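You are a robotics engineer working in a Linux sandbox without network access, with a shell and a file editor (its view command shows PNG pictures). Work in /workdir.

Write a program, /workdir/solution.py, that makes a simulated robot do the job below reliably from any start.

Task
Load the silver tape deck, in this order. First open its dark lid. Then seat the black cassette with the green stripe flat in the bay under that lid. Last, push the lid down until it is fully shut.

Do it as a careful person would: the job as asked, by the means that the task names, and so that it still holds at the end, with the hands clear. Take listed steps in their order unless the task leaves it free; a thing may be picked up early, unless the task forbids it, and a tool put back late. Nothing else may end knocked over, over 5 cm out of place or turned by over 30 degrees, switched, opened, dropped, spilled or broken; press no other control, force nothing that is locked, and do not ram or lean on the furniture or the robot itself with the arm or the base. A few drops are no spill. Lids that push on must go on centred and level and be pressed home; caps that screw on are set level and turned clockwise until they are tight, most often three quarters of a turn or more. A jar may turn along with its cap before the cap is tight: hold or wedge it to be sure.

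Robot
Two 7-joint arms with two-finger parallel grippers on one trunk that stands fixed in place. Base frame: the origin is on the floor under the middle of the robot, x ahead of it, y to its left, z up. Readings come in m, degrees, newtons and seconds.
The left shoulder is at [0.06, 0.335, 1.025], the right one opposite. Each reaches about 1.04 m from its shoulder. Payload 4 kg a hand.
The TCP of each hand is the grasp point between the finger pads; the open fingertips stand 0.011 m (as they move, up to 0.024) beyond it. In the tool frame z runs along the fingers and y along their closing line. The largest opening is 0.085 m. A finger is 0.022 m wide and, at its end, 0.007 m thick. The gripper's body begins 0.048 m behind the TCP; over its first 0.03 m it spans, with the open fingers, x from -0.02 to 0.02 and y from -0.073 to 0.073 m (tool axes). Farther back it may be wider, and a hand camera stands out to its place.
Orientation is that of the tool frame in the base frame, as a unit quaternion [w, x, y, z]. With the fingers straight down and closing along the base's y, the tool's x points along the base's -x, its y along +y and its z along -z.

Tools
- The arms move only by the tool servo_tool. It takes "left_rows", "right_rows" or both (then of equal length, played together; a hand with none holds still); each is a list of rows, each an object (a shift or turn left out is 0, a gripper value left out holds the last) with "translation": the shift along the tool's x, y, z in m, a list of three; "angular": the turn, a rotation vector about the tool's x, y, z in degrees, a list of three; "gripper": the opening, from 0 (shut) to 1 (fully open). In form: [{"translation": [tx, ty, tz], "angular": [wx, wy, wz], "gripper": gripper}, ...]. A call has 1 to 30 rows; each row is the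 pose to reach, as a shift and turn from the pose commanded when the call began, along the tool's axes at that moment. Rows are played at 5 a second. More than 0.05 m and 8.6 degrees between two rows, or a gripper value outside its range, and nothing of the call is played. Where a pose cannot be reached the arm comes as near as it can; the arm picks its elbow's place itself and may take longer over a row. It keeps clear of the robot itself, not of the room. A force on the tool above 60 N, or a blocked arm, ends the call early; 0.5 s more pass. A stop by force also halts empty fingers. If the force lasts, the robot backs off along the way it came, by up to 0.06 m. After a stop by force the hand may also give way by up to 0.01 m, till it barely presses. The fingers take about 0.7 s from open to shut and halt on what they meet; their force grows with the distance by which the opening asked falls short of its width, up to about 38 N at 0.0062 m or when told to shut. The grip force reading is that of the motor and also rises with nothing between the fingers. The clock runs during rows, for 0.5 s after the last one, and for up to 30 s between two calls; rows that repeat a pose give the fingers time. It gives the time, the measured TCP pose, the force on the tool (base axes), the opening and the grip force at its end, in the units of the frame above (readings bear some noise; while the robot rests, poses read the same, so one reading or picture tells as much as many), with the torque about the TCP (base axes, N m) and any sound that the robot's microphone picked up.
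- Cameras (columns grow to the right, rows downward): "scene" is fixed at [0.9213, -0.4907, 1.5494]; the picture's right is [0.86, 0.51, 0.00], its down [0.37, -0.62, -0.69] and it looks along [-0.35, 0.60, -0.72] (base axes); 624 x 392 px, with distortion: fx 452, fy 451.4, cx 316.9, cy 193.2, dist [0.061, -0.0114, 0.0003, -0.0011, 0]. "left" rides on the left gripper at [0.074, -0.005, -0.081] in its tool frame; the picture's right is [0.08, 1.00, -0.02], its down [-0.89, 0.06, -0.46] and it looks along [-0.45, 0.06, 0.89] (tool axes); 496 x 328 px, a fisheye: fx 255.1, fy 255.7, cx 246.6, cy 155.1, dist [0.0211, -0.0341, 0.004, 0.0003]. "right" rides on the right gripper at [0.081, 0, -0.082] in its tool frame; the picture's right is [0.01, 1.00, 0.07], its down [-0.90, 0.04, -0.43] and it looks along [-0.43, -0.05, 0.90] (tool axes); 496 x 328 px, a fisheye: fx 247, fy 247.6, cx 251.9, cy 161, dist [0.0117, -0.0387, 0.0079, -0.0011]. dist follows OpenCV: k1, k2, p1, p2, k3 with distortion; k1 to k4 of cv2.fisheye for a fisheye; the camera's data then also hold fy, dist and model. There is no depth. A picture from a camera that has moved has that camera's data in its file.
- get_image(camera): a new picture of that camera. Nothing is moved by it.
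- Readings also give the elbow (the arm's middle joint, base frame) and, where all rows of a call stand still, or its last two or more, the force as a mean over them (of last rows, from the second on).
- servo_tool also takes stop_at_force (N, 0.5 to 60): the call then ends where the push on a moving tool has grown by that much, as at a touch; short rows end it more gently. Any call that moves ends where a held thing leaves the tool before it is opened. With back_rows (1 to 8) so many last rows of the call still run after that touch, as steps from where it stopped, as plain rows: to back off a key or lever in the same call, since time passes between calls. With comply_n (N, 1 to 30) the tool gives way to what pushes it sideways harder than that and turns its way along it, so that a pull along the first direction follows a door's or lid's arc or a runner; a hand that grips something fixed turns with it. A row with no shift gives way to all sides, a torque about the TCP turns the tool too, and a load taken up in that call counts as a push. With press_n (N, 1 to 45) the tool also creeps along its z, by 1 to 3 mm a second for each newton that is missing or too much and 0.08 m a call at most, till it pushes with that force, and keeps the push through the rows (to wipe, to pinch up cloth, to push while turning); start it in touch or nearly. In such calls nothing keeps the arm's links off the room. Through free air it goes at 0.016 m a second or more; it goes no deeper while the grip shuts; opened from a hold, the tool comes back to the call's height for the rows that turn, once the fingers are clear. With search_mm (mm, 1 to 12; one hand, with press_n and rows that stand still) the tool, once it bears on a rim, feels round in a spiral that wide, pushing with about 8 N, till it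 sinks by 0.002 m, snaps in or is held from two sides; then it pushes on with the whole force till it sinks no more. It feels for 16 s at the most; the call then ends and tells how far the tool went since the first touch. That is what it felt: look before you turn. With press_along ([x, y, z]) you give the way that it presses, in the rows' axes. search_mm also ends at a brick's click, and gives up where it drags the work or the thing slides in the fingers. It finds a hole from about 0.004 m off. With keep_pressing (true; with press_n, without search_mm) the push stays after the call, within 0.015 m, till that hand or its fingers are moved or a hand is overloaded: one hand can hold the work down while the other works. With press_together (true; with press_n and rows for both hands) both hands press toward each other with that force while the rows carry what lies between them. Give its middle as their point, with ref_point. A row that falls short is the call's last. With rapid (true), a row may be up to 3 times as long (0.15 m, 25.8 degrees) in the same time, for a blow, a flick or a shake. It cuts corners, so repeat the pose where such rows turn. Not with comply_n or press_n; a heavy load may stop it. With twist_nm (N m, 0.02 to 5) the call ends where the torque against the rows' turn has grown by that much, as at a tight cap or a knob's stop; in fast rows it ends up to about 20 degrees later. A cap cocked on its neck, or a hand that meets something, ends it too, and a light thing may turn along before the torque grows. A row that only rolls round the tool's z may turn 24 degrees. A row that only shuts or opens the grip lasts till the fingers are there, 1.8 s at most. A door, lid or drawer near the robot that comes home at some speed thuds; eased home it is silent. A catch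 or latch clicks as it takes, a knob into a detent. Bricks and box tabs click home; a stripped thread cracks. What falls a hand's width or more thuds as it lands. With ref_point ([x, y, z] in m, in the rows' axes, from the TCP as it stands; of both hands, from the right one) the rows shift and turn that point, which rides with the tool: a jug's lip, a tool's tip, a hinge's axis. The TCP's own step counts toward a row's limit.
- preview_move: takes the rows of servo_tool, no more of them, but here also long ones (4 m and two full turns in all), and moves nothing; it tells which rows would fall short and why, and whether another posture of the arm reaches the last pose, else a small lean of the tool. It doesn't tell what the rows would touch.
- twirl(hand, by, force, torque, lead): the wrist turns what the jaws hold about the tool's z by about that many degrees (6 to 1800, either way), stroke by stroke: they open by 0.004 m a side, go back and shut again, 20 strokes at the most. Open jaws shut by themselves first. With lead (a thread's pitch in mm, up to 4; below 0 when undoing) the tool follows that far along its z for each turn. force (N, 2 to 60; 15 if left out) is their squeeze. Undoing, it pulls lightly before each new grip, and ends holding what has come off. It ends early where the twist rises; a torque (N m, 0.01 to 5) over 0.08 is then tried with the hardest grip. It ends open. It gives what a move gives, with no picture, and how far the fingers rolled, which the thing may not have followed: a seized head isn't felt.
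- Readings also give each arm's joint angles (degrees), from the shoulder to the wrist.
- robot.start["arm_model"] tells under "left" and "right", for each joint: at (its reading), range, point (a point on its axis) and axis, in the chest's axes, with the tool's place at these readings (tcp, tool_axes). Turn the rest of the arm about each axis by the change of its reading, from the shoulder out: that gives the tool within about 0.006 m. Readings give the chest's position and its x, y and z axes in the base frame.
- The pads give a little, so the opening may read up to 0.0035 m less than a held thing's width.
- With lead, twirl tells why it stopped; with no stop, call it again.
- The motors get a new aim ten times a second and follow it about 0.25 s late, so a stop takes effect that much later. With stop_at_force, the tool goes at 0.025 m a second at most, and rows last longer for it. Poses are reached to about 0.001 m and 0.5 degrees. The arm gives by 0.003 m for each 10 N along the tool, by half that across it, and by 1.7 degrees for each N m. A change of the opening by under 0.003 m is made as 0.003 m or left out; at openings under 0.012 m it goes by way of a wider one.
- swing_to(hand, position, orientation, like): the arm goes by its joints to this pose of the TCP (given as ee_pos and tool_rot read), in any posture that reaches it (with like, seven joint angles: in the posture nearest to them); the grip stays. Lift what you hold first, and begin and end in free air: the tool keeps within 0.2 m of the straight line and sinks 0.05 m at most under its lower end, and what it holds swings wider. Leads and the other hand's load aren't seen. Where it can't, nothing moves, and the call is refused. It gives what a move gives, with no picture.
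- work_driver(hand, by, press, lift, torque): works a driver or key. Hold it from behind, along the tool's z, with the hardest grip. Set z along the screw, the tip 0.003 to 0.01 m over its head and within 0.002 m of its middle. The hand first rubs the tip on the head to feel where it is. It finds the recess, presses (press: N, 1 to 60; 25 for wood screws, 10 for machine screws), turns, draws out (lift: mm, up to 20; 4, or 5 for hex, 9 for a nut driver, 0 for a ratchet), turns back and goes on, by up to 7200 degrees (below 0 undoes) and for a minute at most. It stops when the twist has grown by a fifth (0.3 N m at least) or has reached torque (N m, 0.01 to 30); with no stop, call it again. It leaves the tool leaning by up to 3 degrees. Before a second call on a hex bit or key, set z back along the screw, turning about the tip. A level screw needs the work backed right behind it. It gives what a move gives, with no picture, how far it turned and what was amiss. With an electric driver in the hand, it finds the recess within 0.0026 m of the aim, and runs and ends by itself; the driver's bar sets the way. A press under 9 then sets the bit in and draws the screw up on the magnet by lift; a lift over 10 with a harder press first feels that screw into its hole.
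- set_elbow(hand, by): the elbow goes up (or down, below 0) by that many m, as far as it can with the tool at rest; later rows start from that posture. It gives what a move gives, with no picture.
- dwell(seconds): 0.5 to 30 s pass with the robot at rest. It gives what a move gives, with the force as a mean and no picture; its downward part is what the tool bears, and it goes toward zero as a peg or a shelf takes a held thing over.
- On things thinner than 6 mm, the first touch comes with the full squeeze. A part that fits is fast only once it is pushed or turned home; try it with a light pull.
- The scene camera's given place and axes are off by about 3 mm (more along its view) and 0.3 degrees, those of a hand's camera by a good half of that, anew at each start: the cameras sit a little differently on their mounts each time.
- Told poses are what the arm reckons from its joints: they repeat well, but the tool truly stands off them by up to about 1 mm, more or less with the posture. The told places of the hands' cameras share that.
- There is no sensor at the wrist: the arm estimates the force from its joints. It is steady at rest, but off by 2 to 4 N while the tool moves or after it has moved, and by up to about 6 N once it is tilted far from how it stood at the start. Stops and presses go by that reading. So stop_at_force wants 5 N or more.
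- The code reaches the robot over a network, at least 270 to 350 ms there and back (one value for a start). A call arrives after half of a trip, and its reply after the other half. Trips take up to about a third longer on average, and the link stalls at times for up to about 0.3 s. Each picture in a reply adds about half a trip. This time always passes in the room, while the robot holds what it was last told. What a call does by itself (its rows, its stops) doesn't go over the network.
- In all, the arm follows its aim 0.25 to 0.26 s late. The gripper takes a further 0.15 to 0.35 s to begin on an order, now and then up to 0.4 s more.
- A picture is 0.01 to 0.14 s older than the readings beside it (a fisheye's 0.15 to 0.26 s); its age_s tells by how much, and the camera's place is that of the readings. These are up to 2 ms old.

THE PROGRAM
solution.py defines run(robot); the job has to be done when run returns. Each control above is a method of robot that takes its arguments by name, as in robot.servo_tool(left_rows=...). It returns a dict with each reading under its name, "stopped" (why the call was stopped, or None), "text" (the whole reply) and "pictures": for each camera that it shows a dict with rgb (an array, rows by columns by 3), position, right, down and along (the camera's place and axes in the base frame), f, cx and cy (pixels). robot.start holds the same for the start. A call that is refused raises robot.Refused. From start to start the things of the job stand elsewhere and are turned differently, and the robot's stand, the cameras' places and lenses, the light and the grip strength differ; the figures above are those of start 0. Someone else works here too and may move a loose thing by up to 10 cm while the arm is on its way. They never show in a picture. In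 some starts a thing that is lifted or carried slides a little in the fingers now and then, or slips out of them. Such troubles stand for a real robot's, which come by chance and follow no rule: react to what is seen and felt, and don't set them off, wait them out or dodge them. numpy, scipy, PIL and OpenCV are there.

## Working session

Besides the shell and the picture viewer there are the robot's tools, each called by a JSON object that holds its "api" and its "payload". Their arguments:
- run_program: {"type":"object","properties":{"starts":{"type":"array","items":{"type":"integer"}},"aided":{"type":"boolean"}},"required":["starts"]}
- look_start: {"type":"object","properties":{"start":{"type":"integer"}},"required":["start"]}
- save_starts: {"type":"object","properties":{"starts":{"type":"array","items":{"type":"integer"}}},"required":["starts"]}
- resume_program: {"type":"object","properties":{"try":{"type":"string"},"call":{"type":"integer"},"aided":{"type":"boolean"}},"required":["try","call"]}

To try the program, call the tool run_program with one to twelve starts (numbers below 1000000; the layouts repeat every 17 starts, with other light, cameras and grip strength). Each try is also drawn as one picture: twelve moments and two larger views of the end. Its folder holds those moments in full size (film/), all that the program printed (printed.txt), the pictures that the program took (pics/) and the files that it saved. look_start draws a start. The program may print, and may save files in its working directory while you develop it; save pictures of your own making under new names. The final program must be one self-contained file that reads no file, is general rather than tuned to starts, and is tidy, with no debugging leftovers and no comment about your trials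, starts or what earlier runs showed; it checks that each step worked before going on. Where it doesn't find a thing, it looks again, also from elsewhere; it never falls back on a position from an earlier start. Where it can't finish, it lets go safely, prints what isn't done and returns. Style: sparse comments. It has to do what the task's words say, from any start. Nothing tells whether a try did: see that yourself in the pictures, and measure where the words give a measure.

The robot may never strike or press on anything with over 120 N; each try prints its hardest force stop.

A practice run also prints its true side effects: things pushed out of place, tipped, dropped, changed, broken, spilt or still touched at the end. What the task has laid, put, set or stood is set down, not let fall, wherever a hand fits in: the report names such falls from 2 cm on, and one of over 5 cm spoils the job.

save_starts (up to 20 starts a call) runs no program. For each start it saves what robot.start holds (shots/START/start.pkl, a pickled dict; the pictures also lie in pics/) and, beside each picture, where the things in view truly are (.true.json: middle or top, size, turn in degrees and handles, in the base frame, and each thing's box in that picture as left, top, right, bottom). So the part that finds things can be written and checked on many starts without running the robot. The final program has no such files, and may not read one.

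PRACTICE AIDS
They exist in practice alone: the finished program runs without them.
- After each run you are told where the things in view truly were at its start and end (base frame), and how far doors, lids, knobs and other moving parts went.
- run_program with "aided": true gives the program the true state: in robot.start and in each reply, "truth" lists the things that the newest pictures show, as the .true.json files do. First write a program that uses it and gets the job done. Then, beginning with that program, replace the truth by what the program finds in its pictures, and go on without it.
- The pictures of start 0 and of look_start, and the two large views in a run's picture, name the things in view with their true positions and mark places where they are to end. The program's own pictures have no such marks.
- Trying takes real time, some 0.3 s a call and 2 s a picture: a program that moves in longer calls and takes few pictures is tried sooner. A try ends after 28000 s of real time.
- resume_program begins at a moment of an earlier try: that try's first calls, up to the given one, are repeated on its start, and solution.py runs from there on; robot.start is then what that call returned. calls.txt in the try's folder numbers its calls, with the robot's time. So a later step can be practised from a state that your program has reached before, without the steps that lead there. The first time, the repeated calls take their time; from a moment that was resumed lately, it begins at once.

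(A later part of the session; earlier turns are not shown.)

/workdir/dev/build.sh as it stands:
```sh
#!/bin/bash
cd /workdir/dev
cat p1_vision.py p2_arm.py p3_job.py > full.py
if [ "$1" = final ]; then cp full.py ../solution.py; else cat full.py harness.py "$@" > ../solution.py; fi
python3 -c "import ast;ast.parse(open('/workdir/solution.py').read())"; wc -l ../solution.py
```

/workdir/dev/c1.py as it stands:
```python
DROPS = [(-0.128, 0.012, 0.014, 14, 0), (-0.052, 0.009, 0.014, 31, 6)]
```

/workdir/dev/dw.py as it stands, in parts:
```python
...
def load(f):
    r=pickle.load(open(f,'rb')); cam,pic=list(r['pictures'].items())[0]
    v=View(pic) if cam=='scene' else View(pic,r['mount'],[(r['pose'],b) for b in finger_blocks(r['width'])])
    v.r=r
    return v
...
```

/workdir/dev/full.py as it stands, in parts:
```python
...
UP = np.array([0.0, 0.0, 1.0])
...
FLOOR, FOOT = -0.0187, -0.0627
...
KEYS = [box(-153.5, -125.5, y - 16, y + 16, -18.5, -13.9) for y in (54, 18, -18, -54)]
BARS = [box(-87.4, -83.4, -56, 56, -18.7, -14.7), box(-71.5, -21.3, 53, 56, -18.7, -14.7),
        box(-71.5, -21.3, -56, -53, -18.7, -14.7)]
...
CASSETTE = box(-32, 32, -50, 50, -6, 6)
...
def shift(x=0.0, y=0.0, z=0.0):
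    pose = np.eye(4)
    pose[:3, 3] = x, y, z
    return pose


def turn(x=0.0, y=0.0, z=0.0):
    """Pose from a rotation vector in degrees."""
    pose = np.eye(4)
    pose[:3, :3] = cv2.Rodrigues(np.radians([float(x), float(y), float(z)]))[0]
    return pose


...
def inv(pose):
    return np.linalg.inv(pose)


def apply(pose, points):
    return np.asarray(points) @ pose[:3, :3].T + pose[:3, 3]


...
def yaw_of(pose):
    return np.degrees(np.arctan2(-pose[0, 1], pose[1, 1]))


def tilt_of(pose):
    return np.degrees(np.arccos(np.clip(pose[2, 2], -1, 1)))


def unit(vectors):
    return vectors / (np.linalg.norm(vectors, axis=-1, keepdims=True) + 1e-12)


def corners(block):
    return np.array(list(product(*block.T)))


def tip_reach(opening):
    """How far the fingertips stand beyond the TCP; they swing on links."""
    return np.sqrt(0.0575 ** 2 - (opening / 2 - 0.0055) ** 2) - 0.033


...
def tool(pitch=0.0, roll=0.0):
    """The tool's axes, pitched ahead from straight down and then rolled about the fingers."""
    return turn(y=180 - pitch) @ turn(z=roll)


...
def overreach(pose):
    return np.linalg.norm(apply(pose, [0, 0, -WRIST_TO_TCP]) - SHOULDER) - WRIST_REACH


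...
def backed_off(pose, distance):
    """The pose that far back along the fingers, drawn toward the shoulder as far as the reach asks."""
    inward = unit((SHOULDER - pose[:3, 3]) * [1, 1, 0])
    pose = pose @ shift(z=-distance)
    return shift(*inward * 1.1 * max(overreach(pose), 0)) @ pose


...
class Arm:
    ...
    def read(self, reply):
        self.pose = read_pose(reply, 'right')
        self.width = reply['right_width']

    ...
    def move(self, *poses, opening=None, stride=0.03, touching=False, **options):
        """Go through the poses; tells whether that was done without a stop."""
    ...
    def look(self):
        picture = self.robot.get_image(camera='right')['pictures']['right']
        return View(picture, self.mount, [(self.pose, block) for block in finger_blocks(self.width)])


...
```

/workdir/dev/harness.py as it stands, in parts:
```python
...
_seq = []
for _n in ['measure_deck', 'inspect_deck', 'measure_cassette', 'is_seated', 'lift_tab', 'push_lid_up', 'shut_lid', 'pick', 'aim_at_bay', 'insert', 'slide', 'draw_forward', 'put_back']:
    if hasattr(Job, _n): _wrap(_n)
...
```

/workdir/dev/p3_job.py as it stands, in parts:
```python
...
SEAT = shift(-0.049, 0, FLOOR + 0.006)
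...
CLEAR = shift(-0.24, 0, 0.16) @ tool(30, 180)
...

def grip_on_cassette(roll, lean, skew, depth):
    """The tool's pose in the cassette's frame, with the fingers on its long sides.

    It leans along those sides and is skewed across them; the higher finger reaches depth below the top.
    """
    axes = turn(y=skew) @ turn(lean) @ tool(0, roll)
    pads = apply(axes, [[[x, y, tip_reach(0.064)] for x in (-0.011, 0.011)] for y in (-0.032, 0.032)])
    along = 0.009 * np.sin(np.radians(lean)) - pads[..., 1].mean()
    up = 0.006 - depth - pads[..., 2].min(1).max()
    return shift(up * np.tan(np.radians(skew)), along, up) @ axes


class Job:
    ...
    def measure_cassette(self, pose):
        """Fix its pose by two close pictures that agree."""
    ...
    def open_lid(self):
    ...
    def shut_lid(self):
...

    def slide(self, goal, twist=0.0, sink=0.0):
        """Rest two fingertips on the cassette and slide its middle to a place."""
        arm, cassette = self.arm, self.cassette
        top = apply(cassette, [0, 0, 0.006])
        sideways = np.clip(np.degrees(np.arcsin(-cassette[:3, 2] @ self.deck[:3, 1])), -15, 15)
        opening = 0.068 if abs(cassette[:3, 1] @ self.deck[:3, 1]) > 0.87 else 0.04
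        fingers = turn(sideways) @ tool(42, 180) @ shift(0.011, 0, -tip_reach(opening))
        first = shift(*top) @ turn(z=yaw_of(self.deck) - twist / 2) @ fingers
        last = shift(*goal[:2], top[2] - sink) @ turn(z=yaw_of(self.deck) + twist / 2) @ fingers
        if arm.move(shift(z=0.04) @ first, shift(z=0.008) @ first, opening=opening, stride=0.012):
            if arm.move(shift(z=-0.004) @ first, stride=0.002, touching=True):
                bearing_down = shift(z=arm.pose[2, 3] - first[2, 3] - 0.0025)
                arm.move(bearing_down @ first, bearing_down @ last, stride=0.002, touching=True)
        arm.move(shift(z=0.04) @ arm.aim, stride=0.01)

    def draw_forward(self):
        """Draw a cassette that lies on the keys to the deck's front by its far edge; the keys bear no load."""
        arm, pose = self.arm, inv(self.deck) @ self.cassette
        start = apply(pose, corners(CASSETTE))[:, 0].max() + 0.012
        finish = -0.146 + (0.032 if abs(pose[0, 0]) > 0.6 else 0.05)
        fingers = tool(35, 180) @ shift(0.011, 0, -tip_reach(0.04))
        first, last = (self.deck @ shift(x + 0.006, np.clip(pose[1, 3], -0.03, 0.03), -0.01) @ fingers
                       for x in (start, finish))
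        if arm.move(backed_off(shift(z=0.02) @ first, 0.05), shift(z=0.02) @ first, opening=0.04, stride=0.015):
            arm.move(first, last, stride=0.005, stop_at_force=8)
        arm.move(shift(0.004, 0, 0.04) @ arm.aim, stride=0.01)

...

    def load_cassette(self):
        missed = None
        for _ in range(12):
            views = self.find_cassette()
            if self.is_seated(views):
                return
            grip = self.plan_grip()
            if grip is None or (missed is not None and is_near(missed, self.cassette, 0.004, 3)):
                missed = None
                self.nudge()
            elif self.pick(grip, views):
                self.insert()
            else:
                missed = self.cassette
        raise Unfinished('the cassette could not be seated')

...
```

```bash
cd /workdir; for s in 15 13; do sed -n '/^> insert/,/^< is_seated/p' runs/016_start$s/log.txt | grep -v 'pic p\|^>' | sed 's/deck \[.*cas \[/cas [/' | cut -c1-200; done; cd dev; echo "DROPS = [(-0.128, 0.012, 0.014, 22, 0), (-0.052, 0.009, 0.014, 33, 6)]" > c1.py; ./build.sh x1.py c1.py
```

```text
      #37 t80.8 servo_tool 18 [0.8416, 0.0198, 0.8982] F [-0.1, -1.1, 1.2] w 0.064 26.2 q [28 68  2 26  8 57 65] 
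< aim_at_bay * cas [848.8  20.8 886.1] rel [-59.3  -0.   21.4] -0.2 tilt 30.9 ERR [ 0.3 -0.3 -0.2] tilt 31 held [-0.4  0.8 13.7] [ 2.7 -0.1]
      #39 t83.7 servo_tool 3 [0.8449, 0.0213, 0.8927] F [0.1, 0.6, -1.6] w 0.064 25.5 q [28 69  2 25  8 57 64] 
< aim_at_bay * cas [852.6  22.1 881.4] rel [-55.2   1.5  16.7] -0.1 tilt 31.3 ERR [ 0.7 -0.6  0.1] tilt 31 held [-1.2  0.1 14.8] [ 2.7 -0.1]
      #41 t86.4 servo_tool 6 [0.8447, 0.0208, 0.8858] F [1.8, 1.0, 3.1] w 0.064 25.8 q [28 70  2 24  9 57 65] 
      #42 t88.2 servo_tool 1 [0.8448, 0.0206, 0.8851] F [0.6, 0.6, 2.8] w 0.072 0.0 q [28 70  2 24  9 57 65] 
      #43 t90.2 servo_tool 6 [0.8188, 0.0164, 0.9279] F [2.8, 0.2, 1.5] w 0.072 0.0 q [29 62  2 34  9 55 64] 
< insert None cas [858.9  21.1 852. ] rel [-49.    0.  -12.7] -0.0 tilt 0.0 ERR [  6.9  -0.9 -28. ] tilt 31
      #44 t91.6 servo_tool 3 [0.7782, 0.0153, 0.9368] F [1.7, -1.5, 1.6] w 0.0848 0.1 q [33 55  7 46  9 52 60] 
      #46 t94.3 servo_tool 2 [0.7786, 0.0149, 0.9366] F [1.0, -1.0, 1.5] w 0.0848 0.1 q [33 55  7 46  9 52 60] 
      #48 t98.5 servo_tool 13 [0.7783, 0.0158, 0.9383] F [2.3, 0.5, 1.7] w 0.0848 0.0 q [ 49  52  34  68 -10  24 -24] 
< measure_cassette * cas [858.6  21.7 852.8] rel [-49.3   0.6 -11.9] 1.7 tilt 0.4 ERR [-0.4 -0.3  0.8] tilt 0
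< is_seated True cas [858.6  21.7 852.8] rel [-49.4   0.3 -11.9] 1.7 tilt 0.4 ERR [-0.4 -0.3  0.8] tilt 0
      #37 t82.2 servo_tool 20 [0.8248, -0.0375, 0.8916] F [-3.2, -0.7, 0.3] w 0.064 49.7 q [  31   66   30   30  -19   63 -103] 
      #38 t83.7 servo_tool 3 [0.8648, -0.0328, 0.8944] F [-0.5, -2.7, -0.2] w 0.064 49.8 q [  30   69   31   27  -19   57 -105] 
< aim_at_bay * cas [872.3 -32.3 882.5] rel [-58.7  -0.7  22.8] 0.2 tilt 32.0 ERR [ 0.9  0.4 -1.1] tilt 32 held [-1.   0.2 15.7] [ 3.6 -0.1]
      #40 t85.8 servo_tool 3 [0.8662, -0.0319, 0.8864] F [-1.8, -2.6, 1.3] w 0.064 49.0 q [  31   70   32   27  -18   56 -106] 
< aim_at_bay * cas [874.4 -31.  872.9] rel [-56.6   0.3  13.3] -0.1 tilt 32.2 ERR [ 0.9 -0.2 -1.5] tilt 32 held [-0.7 -0.5 15.5] [ 3.7 -0.1]
      #42 t88.2 servo_tool 5 [0.8664, -0.0318, 0.8824] F [-0.9, -1.6, 3.7] w 0.064 49.2 q [  31   70   32   28  -18   55 -106] 
      #43 t89.7 servo_tool 1 [0.8662, -0.032, 0.881] F [-1.4, -1.7, -0.5] w 0.0728 0.0 q [  31   70   32   26  -18   56 -106] 
      #44 t91.7 servo_tool 6 [0.8398, -0.032, 0.9231] F [-1.9, -1.5, 0.3] w 0.0728 0.1 q [  35   63   34   36  -19   55 -104] 
< insert None cas [881.9 -30.5 847. ] rel [-49.   -0.  -12.7] 0.0 tilt 0.0 ERR [  7.9   0.5 -28. ] tilt 32
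      #45 t96.5 servo_tool 20 [0.8067, -0.0394, 0.931] F [-3.4, -0.2, 1.6] w 0.0852 0.0 q [25 55  1 47 11 49 44] 
      #46 t98.1 servo_tool 4 [0.8018, -0.0397, 0.9326] F [-1.0, -0.5, 1.3] w 0.0852 0.0 q [23 54 -4 48 16 50 65] 
      #48 t100.8 servo_tool 2 [0.802, -0.0419, 0.9325] F [-1.6, -0.4, 1.8] w 0.0852 0.0 q [23 54 -4 48 16 49 65] 
      #50 t105.0 servo_tool 13 [0.8011, -0.041, 0.9326] F [-1.3, -1.1, 0.9] w 0.0852 0.0 q [ 40  50  26  72  -9  18 -17] 
< measure_cassette * cas [883.5 -31.6 846.9] rel [-47.6  -1.3 -12.7] 1.0 tilt 0.3 ERR [ 0.5 -0.6 -1.1] tilt 0
< is_seated True cas [883.5 -31.6 846.9] rel [-48.3  -0.2 -12.7] 0.9 tilt 0.3 ERR [ 0.5 -0.6 -1.1] tilt 0
1113 ../solution.py
```

{"api": "run_program", "payload": {"starts": [0,7], "aided": true}}

```text
start 0: the program ran to its end; ended at 337 s after 180 calls; force stops 0; side effects: none; picture: runs/017_start0/film.png
truly, at the start (base frame, m): tape deck lid middle [0.893, -0.084, 0.863], turned to -0.0 degrees (shut 0.0, open 100.0); cassette tape middle [0.664, 0.018, 0.807], turned 171.0 degrees; tape deck bay top [0.897, -0.084, 0.845], turned -87.0 degrees; yellow label record middle [0.653, 0.193, 0.802], turned 0.0 degrees; cassette tape middle [0.678, -0.166, 0.807], turned -95.0 degrees; red label record middle [0.642, 0.403, 0.802], turned 32.0 degrees; record player start key middle [0.786, 0.211, 0.867], slid to -0.0 (shut 0.0, open 0.002); lid middle [0.772, -0.332, 0.891], turned 92.0 degrees; record player stop key middle [0.788, 0.161, 0.867], slid to -0.0 (shut 0.0, open 0.002)
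truly, at the end (base frame, m): tape deck lid middle [0.953, -0.081, 0.915], turned to 97.7 degrees (shut 0.0, open 100.0); cassette tape middle [0.904, -0.077, 0.854], turned -79.0 degrees; tape deck bay top [0.897, -0.084, 0.845], turned -87.0 degrees; tape deck play key middle [0.805, -0.071, 0.848], slid to -0.0 (shut 0.0, open 0.003); tape deck fast forward key middle [0.807, -0.107, 0.848], slid to -0.0 (shut 0.0, open 0.003); tape deck rewind key middle [0.803, -0.035, 0.848], slid to -0.0 (shut 0.0, open 0.003); tape deck stop key middle [0.809, -0.143, 0.848], slid to -0.0 (shut 0.0, open 0.003); cassette tape middle [0.678, -0.166, 0.807], turned -95.0 degrees; lid middle [0.772, -0.332, 0.891], turned 92.0 degrees; tape deck middle [0.914, -0.083, 0.831], turned -87.0 degrees; pill bottle middle [0.772, -0.332, 0.849], turned 92.0 degrees; record player stop key middle [0.788, 0.161, 0.867], slid to -0.0 (shut 0.0, open 0.002); record player start key middle [0.786, 0.211, 0.867], slid to -0.0 (shut 0.0, open 0.002); archive bench slide top drawer middle [0.78, -0.11, 0.674], slid to 0.0 (shut 0.0, open 0.368); slide scanner power switch middle [0.894, -0.354, 0.861], slid to 0.0 (shut 0.0, open 0.014); yellow label record middle [0.653, 0.193, 0.802], turned 0.0 degrees
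truly, parts that move: tape deck lid turns from 0 (shut) to 100 (open) degrees: -0 at the start, -0 to 97.7 on the way, 97.7 at the end; record player start key slides from 0 (shut) to 2 (open) mm: -0 at the start, -0 to -0 on the way, -0 at the end; record player stop key slides from 0 (shut) to 2 (open) mm: -0 at the start, -0 to -0 on the way, -0 at the end; tape deck play key slides from 0 (shut) to 3 (open) mm: -0 at the start, -0 to -0 on the way, -0 at the end; tape deck fast forward key slides from 0 (shut) to 3 (open) mm: -0 at the start, -0 to -0 on the way, -0 at the end; tape deck rewind key slides from 0 (shut) to 3 (open) mm: -0 at the start, -0 to -0 on the way, -0 at the end; tape deck stop key slides from 0 (shut) to 3 (open) mm: -0 at the start, -0 to -0 on the way, -0 at the end; archive bench slide top drawer slides from 0 (shut) to 368 (open) mm: 0 at the start, 0 to 0 on the way, 0 at the end
DROP (-0.128, 0.012, 0.014, 22, 0) true rel [-123.    12.    -6.3] yaw 0 tilt 10
SHOVED true rel [-143.9   13.1   -6.3] yaw 0 tilt 0
DROP (-0.052, 0.009, 0.014, 33, 6) true rel [-37.8  12.5  -9.3] yaw 10 tilt 3
SLID true rel [-38.1  12.8  -9.3] yaw 10 tilt 3
SLID true rel [-38.1  11.5  -9.3] yaw 10 tilt 3
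SLID true rel [-39.2  10.6  -9.3] yaw 9 tilt 3
SLID true rel [-39.1  10.5  -9.3] yaw 9 tilt 3
SLID true rel [-39.1  10.7  -9.3] yaw 9 tilt 3
SLID true rel [-39.2  10.6  -9.3] yaw 9 tilt 3
SLID true rel [-41.3   7.5  -9.3] yaw 8 tilt 3
SLID true rel [-41.3   6.6  -9.3] yaw 8 tilt 3
SLID true rel [-41.4   6.7  -9.3] yaw 8 tilt 3
Stopped, as the cassette could not be seated. Not done: seat the cassette, shut the lid.
lift_tab push_lid_ pick+ draw_forw pick+ slide slide slide slide slide slide slide slide slide t 337.1 pics 46

start 7: the program ran to its end; ended at 199 s after 99 calls; force stops 0; side effects: cassette tape was let fall 2 cm into its place; picture: runs/017_start7/film.png
truly, at the start (base frame, m): tape deck lid middle [0.879, -0.186, 0.865], turned to -0.0 degrees (shut 0.0, open 100.0); cassette tape middle [0.698, -0.092, 0.808], turned -149.0 degrees; tape deck bay top [0.883, -0.186, 0.846], turned -93.0 degrees; yellow label record middle [0.671, 0.116, 0.803], turned -6.0 degrees; record player stop key middle [0.801, 0.069, 0.868], slid to -0.0 (shut 0.0, open 0.002); record player start key middle [0.804, 0.119, 0.868], slid to -0.0 (shut 0.0, open 0.002); tape deck rewind key middle [0.795, -0.127, 0.849], slid to -0.0 (shut 0.0, open 0.003); red label record middle [0.682, 0.325, 0.803], turned 25.0 degrees; tape deck play key middle [0.793, -0.163, 0.849], slid to -0.0 (shut 0.0, open 0.003); cassette tape middle [0.656, -0.244, 0.808], turned -101.0 degrees; tape deck fast forward key middle [0.791, -0.199, 0.849], slid to -0.0 (shut 0.0, open 0.003)
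truly, at the end (base frame, m): tape deck lid middle [0.879, -0.186, 0.865], turned to -0.0 degrees (shut 0.0, open 100.0); cassette tape middle [0.882, -0.185, 0.852], turned -93.0 degrees; tape deck bay top [0.882, -0.186, 0.846], turned -93.0 degrees; tape deck play key middle [0.792, -0.163, 0.849], slid to -0.0 (shut 0.0, open 0.003); tape deck fast forward key middle [0.79, -0.199, 0.849], slid to -0.0 (shut 0.0, open 0.003); tape deck rewind key middle [0.794, -0.127, 0.849], slid to -0.0 (shut 0.0, open 0.003); tape deck stop key middle [0.789, -0.235, 0.849], slid to -0.0 (shut 0.0, open 0.003); cassette tape middle [0.656, -0.244, 0.808], turned -101.0 degrees; tape deck middle [0.899, -0.187, 0.832], turned -93.0 degrees; tall speaker middle [0.747, -0.45, 0.897], turned -115.0 degrees; record player stop key middle [0.801, 0.069, 0.868], slid to -0.0 (shut 0.0, open 0.002); record player start key middle [0.804, 0.119, 0.868], slid to -0.0 (shut 0.0, open 0.002); archive bench slide top drawer middle [0.764, -0.2, 0.676], slid to 0.0 (shut 0.0, open 0.368); slide scanner power switch middle [0.851, -0.455, 0.862], slid to 0.0 (shut 0.0, open 0.014); yellow label record middle [0.671, 0.116, 0.803], turned -6.0 degrees; record player tone arm middle [0.962, 0.085, 0.905], turned to -0.0 degrees (shut 0.0, open 4.0)
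truly, parts that move: tape deck lid turns from 0 (shut) to 100 (open) degrees: -0 at the start, -0 to 96.7 on the way, -0 at the end; record player stop key slides from 0 (shut) to 2 (open) mm: -0 at the start, -0 to -0 on the way, -0 at the end; record player start key slides from 0 (shut) to 2 (open) mm: -0 at the start, -0 to -0 on the way, -0 at the end; tape deck rewind key slides from 0 (shut) to 3 (open) mm: -0 at the start, -0 to -0 on the way, -0 at the end; tape deck play key slides from 0 (shut) to 3 (open) mm: -0 at the start, -0 to -0 on the way, -0 at the end; tape deck fast forward key slides from 0 (shut) to 3 (open) mm: -0 at the start, -0 to -0 on the way, -0 at the end; tape deck stop key slides from 0 (shut) to 3 (open) mm: -0 at the start, -0 to -0 on the way, -0 at the end; archive bench slide top drawer slides from 0 (shut) to 368 (open) mm: 0 at the start, 0 to 0 on the way, 0 at the end
DROP (-0.128, 0.012, 0.014, 22, 0) true rel [-124.2   14.    -8.2] yaw 0 tilt 11
SHOVED true rel [-143.2   13.9   -8.2] yaw -1 tilt 0
DROP (-0.052, 0.009, 0.014, 33, 6) true rel [-36.8   9.9 -11.2] yaw 2 tilt 3
SLID true rel [-49.2   1.3 -14.2] yaw 0 tilt 0
Done: the cassette is seated and the lid is shut.
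lift_tab push_lid_ pick+ draw_forw pick+ slide is_seated+ shut_lid t 198.7 pics 26
```

```bash
cd /workdir; for s in 0 7; do sed -n '/^> slide/,/^< slide/p' runs/017_start$s/log.txt | grep -v 'pic p\|^>' | sed 's/deck \[.*cas \[/cas [/' | cut -c1-170 | head -20; echo; done; ls runs/017_start0/ runs/017_start0/film
```

```text
      #71 t145.3 servo_tool 12 [0.9042, -0.0727, 0.8873] F [3.5, -1.3, -0.5] w 0.0685 0.1 q [ 26  64  26  45 -30  33   3] 
      #72 t147.7 servo_tool 8 [0.9052, -0.0739, 0.8788] F [1.7, -2.3, 4.9] w 0.0685 1.0 q [ 26  65  25  46 -30  31   4] 
      #73 t150.7 servo_tool 11 [0.8941, -0.0871, 0.8783] F [4.4, 0.0, 3.3] w 0.0685 0.1 q [ 33  66  37  48 -28  32 -14] 
      #74 t152.7 servo_tool 6 [0.8937, -0.0872, 0.9168] F [2.8, -1.4, -1.8] w 0.0685 0.0 q [ 33  63  37  46 -27  37 -15] 
< slide None cas [907.6 -71.5 853.4] rel [-37.5  12.2  -9.9] 9.7 tilt 3.3 ERR [ 0.6 -0.5 -0.6] tilt 3
      #81 t168.0 servo_tool 12 [0.9044, -0.0728, 0.8873] F [3.3, -1.1, 0.7] w 0.0685 0.0 q [ 27  65  28  45 -32  33   4] 
      #82 t170.2 servo_tool 7 [0.9045, -0.073, 0.8794] F [3.2, -1.6, 4.1] w 0.0685 0.0 q [ 27  65  26  46 -32  32   6] 
      #83 t173.1 servo_tool 11 [0.8941, -0.0863, 0.8785] F [5.0, -0.7, 2.8] w 0.0685 0.0 q [ 33  66  38  47 -30  34 -13] 
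      #84 t175.1 servo_tool 6 [0.8941, -0.0864, 0.9175] F [4.0, -0.8, -0.6] w 0.0685 0.0 q [ 33  64  39  45 -29  38 -14] 
< slide None cas [907.4 -71.5 853.6] rel [-37.7  12.   -9.7] 9.8 tilt 3.5 ERR [ 0.4 -0.5 -0.4] tilt 3
      #91 t190.4 servo_tool 12 [0.9046, -0.0736, 0.8868] F [3.6, -1.9, 1.0] w 0.0685 0.0 q [ 28  65  30  45 -36  34   6] 
      #92 t192.6 servo_tool 7 [0.9049, -0.073, 0.8792] F [2.2, -2.4, 4.1] w 0.0685 0.7 q [ 28  65  30  46 -36  32   6] 
      #93 t195.6 servo_tool 11 [0.894, -0.0867, 0.8786] F [5.9, 0.0, 3.0] w 0.0685 0.1 q [ 35  67  42  48 -36  34 -10] 
      #94 t197.6 servo_tool 6 [0.8933, -0.0867, 0.9169] F [3.7, -1.9, -1.1] w 0.0685 0.0 q [ 35  64  43  46 -34  38 -11] 
< slide None cas [907.4 -72.  853.3] rel [-37.7  11.6 -10. ] 9.7 tilt 3.4 ERR [ 0.4  0.  -0.7] tilt 3
      #101 t212.6 servo_tool 12 [0.9035, -0.0749, 0.8872] F [4.3, -2.4, -1.1] w 0.0685 0.0 q [ 29  65  34  46 -41  34   9] 
      #102 t215.0 servo_tool 8 [0.9042, -0.0751, 0.8789] F [3.6, -2.2, 4.4] w 0.0685 0.9 q [ 29  66  35  46 -41  34   8] 
      #103 t217.8 servo_tool 10 [0.8944, -0.0872, 0.8785] F [6.6, -1.2, 3.0] w 0.0685 0.1 q [ 35  67  44  48 -39  34  -8] 
      #104 t219.8 servo_tool 6 [0.894, -0.0866, 0.9166] F [4.3, -1.9, 0.1] w 0.0685 0.1 q [ 35  65  45  46 -38  39  -9] 
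< slide None cas [906.4 -73.5 853. ] rel [-38.7   9.9 -10.3] 8.9 tilt 3.3 ERR [ 0.4 -0.5 -1. ] tilt 3

      #71 t150.0 servo_tool 12 [0.8919, -0.1783, 0.8901] F [2.1, -1.2, -0.8] w 0.0685 0.0 q [ 28  61  38  58 -47  30  12] 
      #72 t152.2 servo_tool 7 [0.8928, -0.1786, 0.8816] F [-0.3, -1.7, 4.3] w 0.0685 0.9 q [ 28  62  38  58 -47  30  12] 
      #73 t155.2 servo_tool 11 [0.8798, -0.1879, 0.881] F [2.5, -1.3, 3.7] w 0.0685 0.0 q [ 31  61  42  62 -47  28   7] 
      #74 t157.4 servo_tool 6 [0.8787, -0.1885, 0.9197] F [2.3, -2.2, -0.7] w 0.0685 0.0 q [ 31  59  44  60 -44  32   4] 
< slide None cas [ 895.2 -177.5  856.3] rel [-36.4   9.5  -9.9] 2.7 tilt 3.3 ERR [ 0.2 -0.5  1.3] tilt 3

runs/017_start0/:
calls.txt
film
film.png
log.txt
p01.pkl
p02.pkl
p03.pkl
p04.pkl
p05.pkl
p06.pkl
p07.pkl
p08.pkl
p09.pkl
p10.pkl
p11.pkl
p12.pkl
p13.pkl
p14.pkl
p15.pkl
p16.pkl
p17.pkl
p18.pkl
p19.pkl
p20.pkl
p21.pkl
p22.pkl
p23.pkl
p24.pkl
p25.pkl
p26.pkl
p27.pkl
p28.pkl
p29.pkl
p30.pkl
p31.pkl
p32.pkl
p33.pkl
p34.pkl
p35.pkl
p36.pkl
p37.pkl
p38.pkl
p39.pkl
p40.pkl
p41.pkl
p42.pkl
p43.pkl
p44.pkl
p45.pkl
p46.pkl
pics
printed.txt
solution.py

runs/017_start0/film:
00_0s.png
01_22s.png
02_48s.png
03_75s.png
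04_101s.png
05_126s.png
06_153s.png
07_186s.png
08_220s.png
09_258s.png
10_305s.png
11_337s.png
```

```bash
cd /workdir; sed -n 72,82p runs/017_start0/calls.txt | cut -c1-120; grep -n "pic p\|> slide" runs/017_start0/log.txt | sed -n 18,26p; cat > dev/x2.py <<'E'

def experiment(robot):
    job = Job(robot); arm = job.arm
    job.deck = shift(0.9457, -0.0815, 0.8633) @ turn(z=3.1); job.lid = 97.7
    job.cassette = job.deck @ shift(-0.0375, 0.0122, -0.0099) @ turn(z=9.7) @ turn(3.3)
    def see(tag):
        job.measure_cassette(job.cassette); c = inv(job.deck) @ job.cassette
        print(tag, c[:3, 3] * 1000, round(yaw_of(c), 1), round(tilt_of(c), 1))
    def drag(point, fingers, opening, way, load):
        first = shift(*apply(job.cassette, point)) @ turn(z=3.1) @ fingers
        last = shift(*job.deck[:3, :3] @ way) @ first
        arm.move(shift(z=0.04) @ first, shift(z=0.008) @ first, opening=opening, stride=0.012)
        arm.move(shift(z=-load) @ first, stride=0.002, touching=True); f0 = robot.last['right_force']
        arm.move(shift(z=-load) @ last, stride=0.002, touching=True); print(f0, robot.last['right_force'])
        arm.move(shift(z=0.04) @ arm.aim, stride=0.01)
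    drag([0, 0, 0.006], tool(42, 180) @ shift(0.011, 0, -tip_reach(0)), 0, [-0.002, -0.004, 0], 0.001); see('light')
    drag([0, 0, 0.006], tool(42, 180) @ shift(0.011, 0, -tip_reach(0)), 0, [-0.002, -0.005, 0], 0.006); see('heavy')
    drag([0, -0.04, 0.006], tool(42, 180) @ shift(0.011, 0, -tip_reach(0)), 0, [-0.007, 0, 0], 0.003); see('end')
    drag([0, -0.035, 0.006], tool(42, 90) @ shift(0, -0.007, -tip_reach(0)), 0, [-0.007, 0, 0], 0.003); see('roll90')
E
dev/build.sh x2.py
```

```text
72 134.8 s get_image
73 137.2 s servo_tool
74 137.5 s get_image
75 141.2 s servo_tool
76 141.5 s get_image
77 145.3 s servo_tool
78 147.7 s servo_tool
79 150.7 s servo_tool
80 152.7 s servo_tool
81 152.9 s get_image
82 153.4 s get_image
86:      #57 pic p18 right
89:      #60 pic p19 right
97:      #66 pic p20 right
100:      #68 pic p21 right
102:      #70 pic p22 right
106:> slide
114:      #76 pic p23 right
117:      #78 pic p24 right
119:      #80 pic p25 right
1096 ../solution.py
```

{"api": "resume_program", "payload": {"try": "017_start0", "call": 75}}

```text
start 0: the program ran to its end; ended at 211 s after 32 calls; force stops 0; side effects: none; picture: runs/018_start0/film.png
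truly, at the start (base frame, m): tape deck lid middle [0.893, -0.084, 0.863], turned to -0.0 degrees (shut 0.0, open 100.0); cassette tape middle [0.664, 0.018, 0.807], turned 171.0 degrees; tape deck bay top [0.897, -0.084, 0.845], turned -87.0 degrees; yellow label record middle [0.653, 0.193, 0.802], turned 0.0 degrees; cassette tape middle [0.678, -0.166, 0.807], turned -95.0 degrees; red label record middle [0.642, 0.403, 0.802], turned 32.0 degrees; record player start key middle [0.786, 0.211, 0.867], slid to -0.0 (shut 0.0, open 0.002); lid middle [0.772, -0.332, 0.891], turned 92.0 degrees; record player stop key middle [0.788, 0.161, 0.867], slid to -0.0 (shut 0.0, open 0.002)
truly, at the end (base frame, m): tape deck lid middle [0.953, -0.081, 0.915], turned to 97.6 degrees (shut 0.0, open 100.0); cassette tape middle [0.897, -0.081, 0.854], turned -74.0 degrees; tape deck bay top [0.897, -0.084, 0.845], turned -87.0 degrees; tape deck play key middle [0.805, -0.071, 0.848], slid to -0.0 (shut 0.0, open 0.003); tape deck fast forward key middle [0.807, -0.107, 0.848], slid to -0.0 (shut 0.0, open 0.003); tape deck rewind key middle [0.803, -0.035, 0.848], slid to -0.0 (shut 0.0, open 0.003); tape deck stop key middle [0.809, -0.143, 0.848], slid to -0.0 (shut 0.0, open 0.003); tape deck middle [0.914, -0.083, 0.831], turned -87.0 degrees; cassette tape middle [0.678, -0.166, 0.807], turned -95.0 degrees; lid middle [0.772, -0.332, 0.891], turned 92.0 degrees; record player stop key middle [0.788, 0.161, 0.867], slid to -0.0 (shut 0.0, open 0.002); pill bottle middle [0.772, -0.332, 0.849], turned 92.0 degrees; archive bench slide top drawer middle [0.78, -0.11, 0.674], slid to 0.0 (shut 0.0, open 0.368); slide scanner power switch middle [0.894, -0.354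, 0.861], slid to 0.0 (shut 0.0, open 0.014); record player start key middle [0.786, 0.211, 0.867], slid to -0.0 (shut 0.0, open 0.002); record player tone arm middle [0.947, 0.194, 0.904], turned to -0.0 degrees (shut 0.0, open 4.0)
truly, parts that move: tape deck lid turns from 0 (shut) to 100 (open) degrees: -0 at the start, -0 to 97.6 on the way, 97.6 at the end; record player start key slides from 0 (shut) to 2 (open) mm: -0 at the start, -0 to -0 on the way, -0 at the end; record player stop key slides from 0 (shut) to 2 (open) mm: -0 at the start, -0 to -0 on the way, -0 at the end; tape deck play key slides from 0 (shut) to 3 (open) mm: -0 at the start, -0 to -0 on the way, -0 at the end; tape deck fast forward key slides from 0 (shut) to 3 (open) mm: -0 at the start, -0 to -0 on the way, -0 at the end; tape deck rewind key slides from 0 (shut) to 3 (open) mm: -0 at the start, -0 to -0 on the way, -0 at the end; tape deck stop key slides from 0 (shut) to 3 (open) mm: -0 at the start, -0 to -0 on the way, -0 at the end; archive bench slide top drawer slides from 0 (shut) to 368 (open) mm: 0 at the start, 0 to 0 on the way, 0 at the end
[2.4, -0.1, 0.6] [3.5, -0.3, 2.7]
light [-41.1   8.7  -8.8] 10.0 3.6
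[4.5, -1.0, 4.0] [4.8, 0.0, 2.7]
heavy [-42.5   3.3  -9.7] 9.7 3.3
[2.0, -1.8, 4.0] [7.4, -2.4, 2.4]
end [-42.8   3.3  -9.5] 9.8 3.4
[-0.6, -3.7, 11.3] [8.9, -0.8, 9.2]
roll90 [-49.1   3.1  -8.6] 12.8 3.6
 t 210.4 pics 8
```

```bash
cd /workdir/dev; python3 - <<'E'
s=open('p3_job.py').read()
old=s[s.index("    def slide("):s.index("    def load_cassette(")]
new='''    def slide(self, goal, sink=0.0):
        """Rest the fingertips on the cassette and slide its middle to a place in the deck's frame."""
        arm = self.arm
        top = apply(inv(self.deck) @ self.cassette, [0, 0, 0.006])
        first, last = (self.deck @ shift(*place) @ fingertips(42, 0) for place in (top, [*goal[:2], top[2] - sink]))
        if arm.move(shift(z=0.04) @ first, shift(z=0.008) @ first, opening=0, stride=0.012):
            if arm.move(shift(z=-0.004) @ first, stride=0.002, touching=True):
                bearing_down = shift(z=arm.pose[2, 3] - first[2, 3] - 0.0025)
                arm.move(bearing_down @ first, bearing_down @ last, stride=0.002, touching=True)
        arm.move(shift(z=0.04) @ arm.aim, stride=0.01)

    def rake(self, start, finish, y, z, pitch, opening):
        """Push the cassette by an edge with two fingertips along the deck's x, which also squares it up."""
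        arm = self.arm
        first, last = (self.deck @ shift(x, y, z) @ fingertips(pitch, opening) for x in (start, finish))
        above = shift(z=0.02) @ first
        if arm.move(backed_off(above, 0.05), above, opening=opening, stride=0.015):
            arm.move(first, last, stride=0.005, stop_at_force=8)
        arm.move(shift(0.004 * np.sign(start - finish), 0, 0.04) @ arm.aim, stride=0.01)

    def nudge(self):
        """Bring a cassette that can't be gripped into the bay, or to where it can be; the keys bear no load."""
        pose = inv(self.deck) @ self.cassette
        x, y, z = pose[:3, 3]
        near, far = np.sort(apply(pose, corners(CASSETTE))[:, 0])[[0, -1]]
        askew = abs(pose[0, 1])
        if z > FLOOR and abs(y) < 0.085:
            if near < KEYS[0][1, 0]:
                self.rake(far + 0.018, -0.108 if askew < 0.8 else -0.09, np.clip(y, -0.03, 0.03), -0.01, 35, 0.04)
            elif askew > 0.06 or near < BARS[0][0, 0]:
                finish = np.clip(x - 0.032 + 0.04 * askew, -0.08, -0.065)
                self.rake(near - 0.014, finish - 0.004, np.clip(y, -0.01, 0.01), FLOOR + 0.0075, 55, 0.068)
            else:
                self.slide([SEAT[0, 3], -np.clip(y, -0.001, 0.001)])
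        elif tilt_of(pose) > 20:
            self.slide(pose[:2, 3] + 0.018 * unit(pose[:2, 2]), sink=z - FOOT - 0.008)
        else:
            too_far = overreach(shift(*self.cassette[:3, 3] + 0.03 * UP) @ tool())
            self.slide([x - np.clip(1.2 * too_far + 0.008, 0.015, 0.06), y])

'''
s=s.replace(old,new)
s=s.replace('''def grip_on_cassette(''','''def fingertips(pitch, opening):
    """The tool's pose, pitched ahead, about the low edge of its two fingertips."""
    return tool(pitch, 180) @ shift(0.011, 0, -tip_reach(opening))


def grip_on_cassette(''')
open('p3_job.py','w').write(s)
s=open('harness.py').read()
s=s.replace("'draw_forward'","'rake'")
open('harness.py','w').write(s)
s=open('x1.py').read()
s=s.replace("draw_forward","rake").replace('SHOVED','RAKED')
open('x1.py','w').write(s)
E
cat > x2.py <<'E'

def experiment(robot):
    job = Job(robot); arm = job.arm
    job.deck = shift(0.9457, -0.0815, 0.8633) @ turn(z=3.1); job.lid = 97.7
    job.cassette = job.deck @ shift(-0.0375, 0.0122, -0.0099) @ turn(z=9.7) @ turn(3.3)
    job.load_cassette()
E
./build.sh x2.py
```

```text
1081 ../solution.py
```

{"api": "resume_program", "payload": {"try": "017_start0", "call": 75}}

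```text
start 0: the program crashed; ended at 382 s after 117 calls; force stops 0; side effects: none; picture: runs/019_start0/film.png
truly, at the start (base frame, m): tape deck lid middle [0.893, -0.084, 0.863], turned to -0.0 degrees (shut 0.0, open 100.0); cassette tape middle [0.664, 0.018, 0.807], turned 171.0 degrees; tape deck bay top [0.897, -0.084, 0.845], turned -87.0 degrees; yellow label record middle [0.653, 0.193, 0.802], turned 0.0 degrees; cassette tape middle [0.678, -0.166, 0.807], turned -95.0 degrees; red label record middle [0.642, 0.403, 0.802], turned 32.0 degrees; record player start key middle [0.786, 0.211, 0.867], slid to -0.0 (shut 0.0, open 0.002); lid middle [0.772, -0.332, 0.891], turned 92.0 degrees; record player stop key middle [0.788, 0.161, 0.867], slid to -0.0 (shut 0.0, open 0.002)
truly, at the end (base frame, m): tape deck lid middle [0.953, -0.081, 0.915], turned to 97.7 degrees (shut 0.0, open 100.0); cassette tape middle [0.906, -0.083, 0.851], turned -84.0 degrees; tape deck bay top [0.897, -0.084, 0.845], turned -87.0 degrees; tape deck middle [0.914, -0.083, 0.831], turned -87.0 degrees; tape deck fast forward key middle [0.807, -0.107, 0.848], slid to -0.0 (shut 0.0, open 0.003); tape deck play key middle [0.805, -0.071, 0.848], slid to -0.0 (shut 0.0, open 0.003); tape deck stop key middle [0.809, -0.143, 0.848], slid to -0.0 (shut 0.0, open 0.003); tape deck rewind key middle [0.803, -0.035, 0.848], slid to -0.0 (shut 0.0, open 0.003); cassette tape middle [0.678, -0.166, 0.807], turned -95.0 degrees; tape deck cord middle [1.137, -0.119, 0.831]; archive bench slide top drawer middle [0.78, -0.11, 0.674], slid to 0.0 (shut 0.0, open 0.368); record player stop key middle [0.788, 0.161, 0.867], slid to -0.0 (shut 0.0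, open 0.002); lid middle [0.772, -0.332, 0.891], turned 92.0 degrees; slide scanner power switch middle [0.894, -0.354, 0.861], slid to 0.0 (shut 0.0, open 0.014); pill bottle middle [0.772, -0.332, 0.849], turned 92.0 degrees; record player tone arm middle [0.947, 0.194, 0.904], turned to -0.0 degrees (shut 0.0, open 4.0)
truly, parts that move: tape deck lid turns from 0 (shut) to 100 (open) degrees: -0 at the start, -0 to 97.7 on the way, 97.7 at the end; record player start key slides from 0 (shut) to 2 (open) mm: -0 at the start, -0 to -0 on the way, -0 at the end; record player stop key slides from 0 (shut) to 2 (open) mm: -0 at the start, -0 to -0 on the way, -0 at the end; tape deck play key slides from 0 (shut) to 3 (open) mm: -0 at the start, -0 to -0 on the way, -0 at the end; tape deck fast forward key slides from 0 (shut) to 3 (open) mm: -0 at the start, -0 to -0 on the way, -0 at the end; tape deck rewind key slides from 0 (shut) to 3 (open) mm: -0 at the start, -0 to -0 on the way, -0 at the end; tape deck stop key slides from 0 (shut) to 3 (open) mm: -0 at the start, -0 to -0 on the way, -0 at the end; archive bench slide top drawer slides from 0 (shut) to 368 (open) mm: 0 at the start, 0 to 0 on the way, 0 at the end
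rake slide rake rake slide slide slide slide slide slide slide slide t 382.3 pics 36
Traceback (most recent call last):
  File "solution.py", line 1073, in run
    try: (globals().get('experiment') or _run)(spy)
         ~~~~~~~~~~~~~~~~~~~~~~~~~~~~~~~~~~~~~^^^^^
  File "solution.py", line 1081, in experiment
    job.load_cassette()
    ~~~~~~~~~~~~~~~~~^^
  File "solution.py", line 977, in load_cassette
    raise Unfinished('the cassette could not be seated')
<run_path>.Unfinished: the cassette could not be seated
```

```bash
cd /workdir; cat runs/019_start0/log.txt | grep -v 'pic p\|^>\|^< measure' | sed 's/deck \[.*cas \[/cas [/' | cut -c1-170 | head -50
```

```text
      #1 t144.6 servo_tool 13 [0.815, -0.0754, 0.9375] F [3.8, -0.6, -1.1] w 0.0851 0.1 q [26 54 12 48  0 50 71] 
      #3 t147.4 servo_tool 2 [0.8155, -0.0767, 0.9402] F [4.1, -0.4, 0.6] w 0.0851 0.0 q [26 54 11 48  0 50 71] 
      #5 t151.5 servo_tool 13 [0.8149, -0.0755, 0.9395] F [4.6, -1.4, -0.8] w 0.0851 0.1 q [ 41  51  35  72 -26  21  -4] 
< is_seated False cas [906.9 -71.  853.7] rel [-37.6  12.3  -9.6] 9.9 tilt 3.6
      #7 t154.6 servo_tool 7 [0.8455, -0.0774, 0.8904] F [3.9, -1.6, 0.3] w 0.0685 0.1 q [ 39  57  30  76 -28   0  -3] 
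      #8 t157.3 servo_tool 10 [0.8676, -0.0752, 0.8706] F [2.9, -0.7, 0.3] w 0.0685 0.0 q [ 38  61  30  71 -28   0  -4] 
      #9 t159.4 servo_tool 6 [0.8642, -0.0752, 0.9109] F [4.8, -2.0, -1.8] w 0.0685 0.1 q [ 39  57  32  71 -27   4  -4] 
< rake None cas [906.9 -71.  853.7] rel [-37.6  12.3  -9.6] 9.9 tilt 3.6
      #10 t162.8 servo_tool 13 [0.8143, -0.0759, 0.9385] F [3.1, -1.0, 0.8] w 0.0851 0.0 q [25 54  9 48  2 50 70] 
      #12 t165.5 servo_tool 2 [0.815, -0.0795, 0.9395] F [3.5, -0.6, 0.0] w 0.0851 0.1 q [26 54 10 48  2 50 70] 
      #14 t169.5 servo_tool 13 [0.815, -0.0805, 0.939] F [3.3, -1.9, -0.3] w 0.0851 0.0 q [ 40  50  33  72 -24  20  -5] 
< is_seated False cas [915.4 -75.1 853.3] rel [-29.4   8.1 -10. ] 1.3 tilt 3.2
      #16 t173.6 servo_tool 12 [0.9068, -0.0756, 0.8922] F [3.5, -1.6, 0.1] w 0.0 21.4 q [ 30  67  33  40 -24  37 -10] 
      #17 t175.8 servo_tool 7 [0.9078, -0.0764, 0.8843] F [1.8, -1.0, 4.2] w 0.0 22.1 q [ 30  67  33  41 -24  36 -10] 
      #18 t179.2 servo_tool 13 [0.8894, -0.0853, 0.8842] F [5.2, -0.7, 2.2] w 0.0 21.6 q [ 32  63  31  50 -24  30  -7] 
      #19 t181.2 servo_tool 6 [0.8893, -0.0859, 0.9225] F [3.0, -2.5, -1.5] w 0.0 21.6 q [ 31  61  32  47 -23  35  -8] 
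< slide None cas [915.4 -75.1 853.3] rel [-29.4   8.1 -10. ] 1.3 tilt 3.2
      #20 t184.6 servo_tool 13 [0.8143, -0.0807, 0.9371] F [3.8, -0.7, 0.2] w 0.0851 0.0 q [26 54 13 49 -2 49 72] 
      #22 t187.2 servo_tool 2 [0.8157, -0.0873, 0.9403] F [3.2, -0.7, 0.3] w 0.0851 0.0 q [26 54 13 49 -2 49 73] 
      #24 t191.3 servo_tool 13 [0.8148, -0.0888, 0.9381] F [4.6, -1.1, -1.6] w 0.0851 0.1 q [ 40  50  34  73 -28  20  -1] 
< is_seated False cas [899.9 -82.9 852.7] rel [-45.6   1.  -10.6] 6.6 tilt 3.5
      #26 t194.4 servo_tool 7 [0.841, -0.0856, 0.8903] F [3.0, -2.7, 1.2] w 0.0685 0.0 q [ 38  56  28  78 -30  -2   0] 
      #27 t197.2 servo_tool 10 [0.861, -0.0842, 0.8741] F [1.0, -1.9, 2.9] w 0.0685 1.0 q [ 36  59  27  74 -30  -1   0] 
      #28 t199.2 servo_tool 6 [0.8571, -0.0847, 0.9113] F [3.9, -0.4, -2.1] w 0.0685 0.1 q [ 38  56  30  74 -29   3   0] 
< rake None cas [899.9 -82.9 852.7] rel [-45.6   1.  -10.6] 6.6 tilt 3.5
      #29 t202.6 servo_tool 13 [0.8161, -0.0874, 0.9373] F [3.1, -0.3, -1.7] w 0.0851 0.0 q [25 54 11 49  0 49 72] 
      #31 t205.3 servo_tool 2 [0.8164, -0.0879, 0.9369] F [2.3, -0.9, -1.6] w 0.0851 0.1 q [25 54 11 49  0 49 72] 
      #33 t209.4 servo_tool 13 [0.8145, -0.0876, 0.9363] F [3.4, -2.4, -0.1] w 0.0851 0.0 q [ 40  50  34  73 -27  20  -2] 
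< is_seated False cas [903.9 -82.9 850.8] rel [-41.3   0.9 -12.5] 4.1 tilt 0.4
      #35 t212.5 servo_tool 7 [0.8473, -0.0866, 0.8909] F [3.9, -2.0, -0.6] w 0.0685 0.1 q [ 37  56  28  77 -28  -1   0] 
      #36 t215.3 servo_tool 10 [0.8626, -0.0844, 0.873] F [1.6, -0.9, 0.6] w 0.0685 0.8 q [ 37  60  28  73 -29  -1  -1] 
      #37 t217.3 servo_tool 6 [0.8597, -0.0842, 0.9109] F [4.2, 0.8, -1.6] w 0.0685 0.1 q [ 38  56  31  73 -29   4  -1] 
< rake None cas [903.9 -82.9 850.8] rel [-41.3   0.9 -12.5] 4.1 tilt 0.4
      #38 t220.7 servo_tool 13 [0.8153, -0.0884, 0.935] F [2.5, 0.2, -0.2] w 0.0851 0.0 q [25 54 10 50  1 48 72] 
      #40 t223.3 servo_tool 2 [0.8148, -0.0869, 0.9376] F [2.5, -1.0, -0.6] w 0.0851 0.1 q [25 53 10 50  1 48 72] 
      #42 t227.5 servo_tool 13 [0.8156, -0.0881, 0.9358] F [2.9, -0.6, 0.2] w 0.0851 0.2 q [ 40  50  33  72 -23  20  -5] 
< is_seated False cas [906.7 -82.8 850. ] rel [-38.4   0.8 -13.3] 3.1 tilt 0.9
      #44 t231.6 servo_tool 12 [0.8983, -0.0833, 0.8892] F [4.5, -0.2, 1.2] w 0.0 30.1 q [ 31  65  34  46 -26  34  -7] 
      #45 t233.8 servo_tool 7 [0.899, -0.0828, 0.8816] F [3.3, -1.8, 5.3] w 0.0 27.8 q [ 31  66  34  46 -26  33  -7] 
      #46 t236.2 servo_tool 8 [0.8889, -0.0854, 0.8816] F [6.3, -0.2, 1.2] w 0.0 27.8 q [ 32  64  33  50 -26  31  -6] 
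      #47 t238.2 servo_tool 6 [0.888, -0.0853, 0.9197] F [2.3, -2.9, -1.1] w 0.0 30.7 q [ 32  62  34  48 -25  36  -7] 
< slide None cas [906.7 -82.8 850. ] rel [-38.4   0.8 -13.3] 3.1 tilt 0.9
      #48 t241.6 servo_tool 13 [0.8158, -0.0877, 0.9351] F [2.3, -1.5, -1.3] w 0.0851 0.1 q [26 54 14 50 -4 48 74] 
      #50 t244.1 servo_tool 2 [0.8157, -0.0874, 0.9362] F [3.4, -2.0, -1.2] w 0.0851 0.1 q [26 54 14 50 -3 48 74] 
      #52 t248.2 servo_tool 13 [0.8154, -0.0879, 0.9364] F [2.3, -1.1, -0.5] w 0.0851 0.1 q [ 41  51  36  73 -28  21  -2] 
< is_seated False cas [904.8 -82.3 852.1] rel [-40.    1.3 -11.2] 3.4 tilt 0.7
      #54 t252.1 servo_tool 11 [0.8959, -0.0827, 0.8909] F [3.7, -2.5, 1.0] w 0.0 30.5 q [ 32  65  36  46 -30  34  -4] 
      #55 t254.3 servo_tool 7 [0.8969, -0.0827, 0.8815] F [2.5, -2.2, 4.9] w 0.0 27.6 q [ 32  66  36  47 -30  34  -5] 
      #56 t256.4 servo_tool 7 [0.8889, -0.0854, 0.8815] F [5.9, 0.8, 3.1] w 0.0 30.5 q [ 33  64  36  50 -30  31  -4] 
      #57 t258.4 servo_tool 6 [0.8882, -0.0864, 0.9188] F [4.2, -1.8, -1.7] w 0.0 30.4 q [ 33  62  37  48 -29  36  -5] 
```

```bash
cd /workdir/dev; sed -n '126,130p' ../runs/019_start0/calls.txt; cat > x2.py <<'E'

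def experiment(robot):
    job = Job(robot); arm = job.arm
    job.deck = shift(0.9452, -0.0815, 0.8633) @ turn(z=3.1); job.lid = 97.7
    job.cassette = job.deck @ shift(-0.040, 0.001, -0.0127) @ turn(z=3.3)
    def see(tag):
        job.measure_cassette(job.cassette); c = inv(job.deck) @ job.cassette
        print(tag, c[:3, 3] * 1000, round(yaw_of(c), 1), round(tilt_of(c), 1))
    def drag(point, fingers, opening, way, load):
        first = shift(*apply(job.cassette, point)) @ turn(z=3.1) @ fingers
        last = shift(*job.deck[:3, :3] @ way) @ first
        arm.move(shift(-0.01, z=0.04) @ first, shift(z=0.008) @ first, opening=opening, stride=0.012)
        arm.move(shift(z=-load) @ first, stride=0.002, touching=True); f0 = robot.last['right_force']
        arm.move(shift(z=-load) @ last, stride=0.002, touching=True); print(f0, robot.last['right_force'])
        arm.move(shift(z=0.04) @ arm.aim, stride=0.01)
    job.shut_lid(); arm.move(job.deck @ CLEAR); arm.look(); job.open_lid(); see('before')
    drag([-0.024, 0, 0.006], fingertips(42, 0), 0, [-0.008, 0, 0], 0.002); see('near edge')
    drag([0.034, 0, 0.006], fingertips(62, 0), 0, [-0.009, 0, 0], 0.003); see('far edge')
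E
./build.sh x2.py
```

```text
126 244.4 s get_image
127 248.2 s servo_tool
128 248.5 s get_image
129 252.1 s servo_tool
130 254.3 s servo_tool
1093 ../solution.py
```

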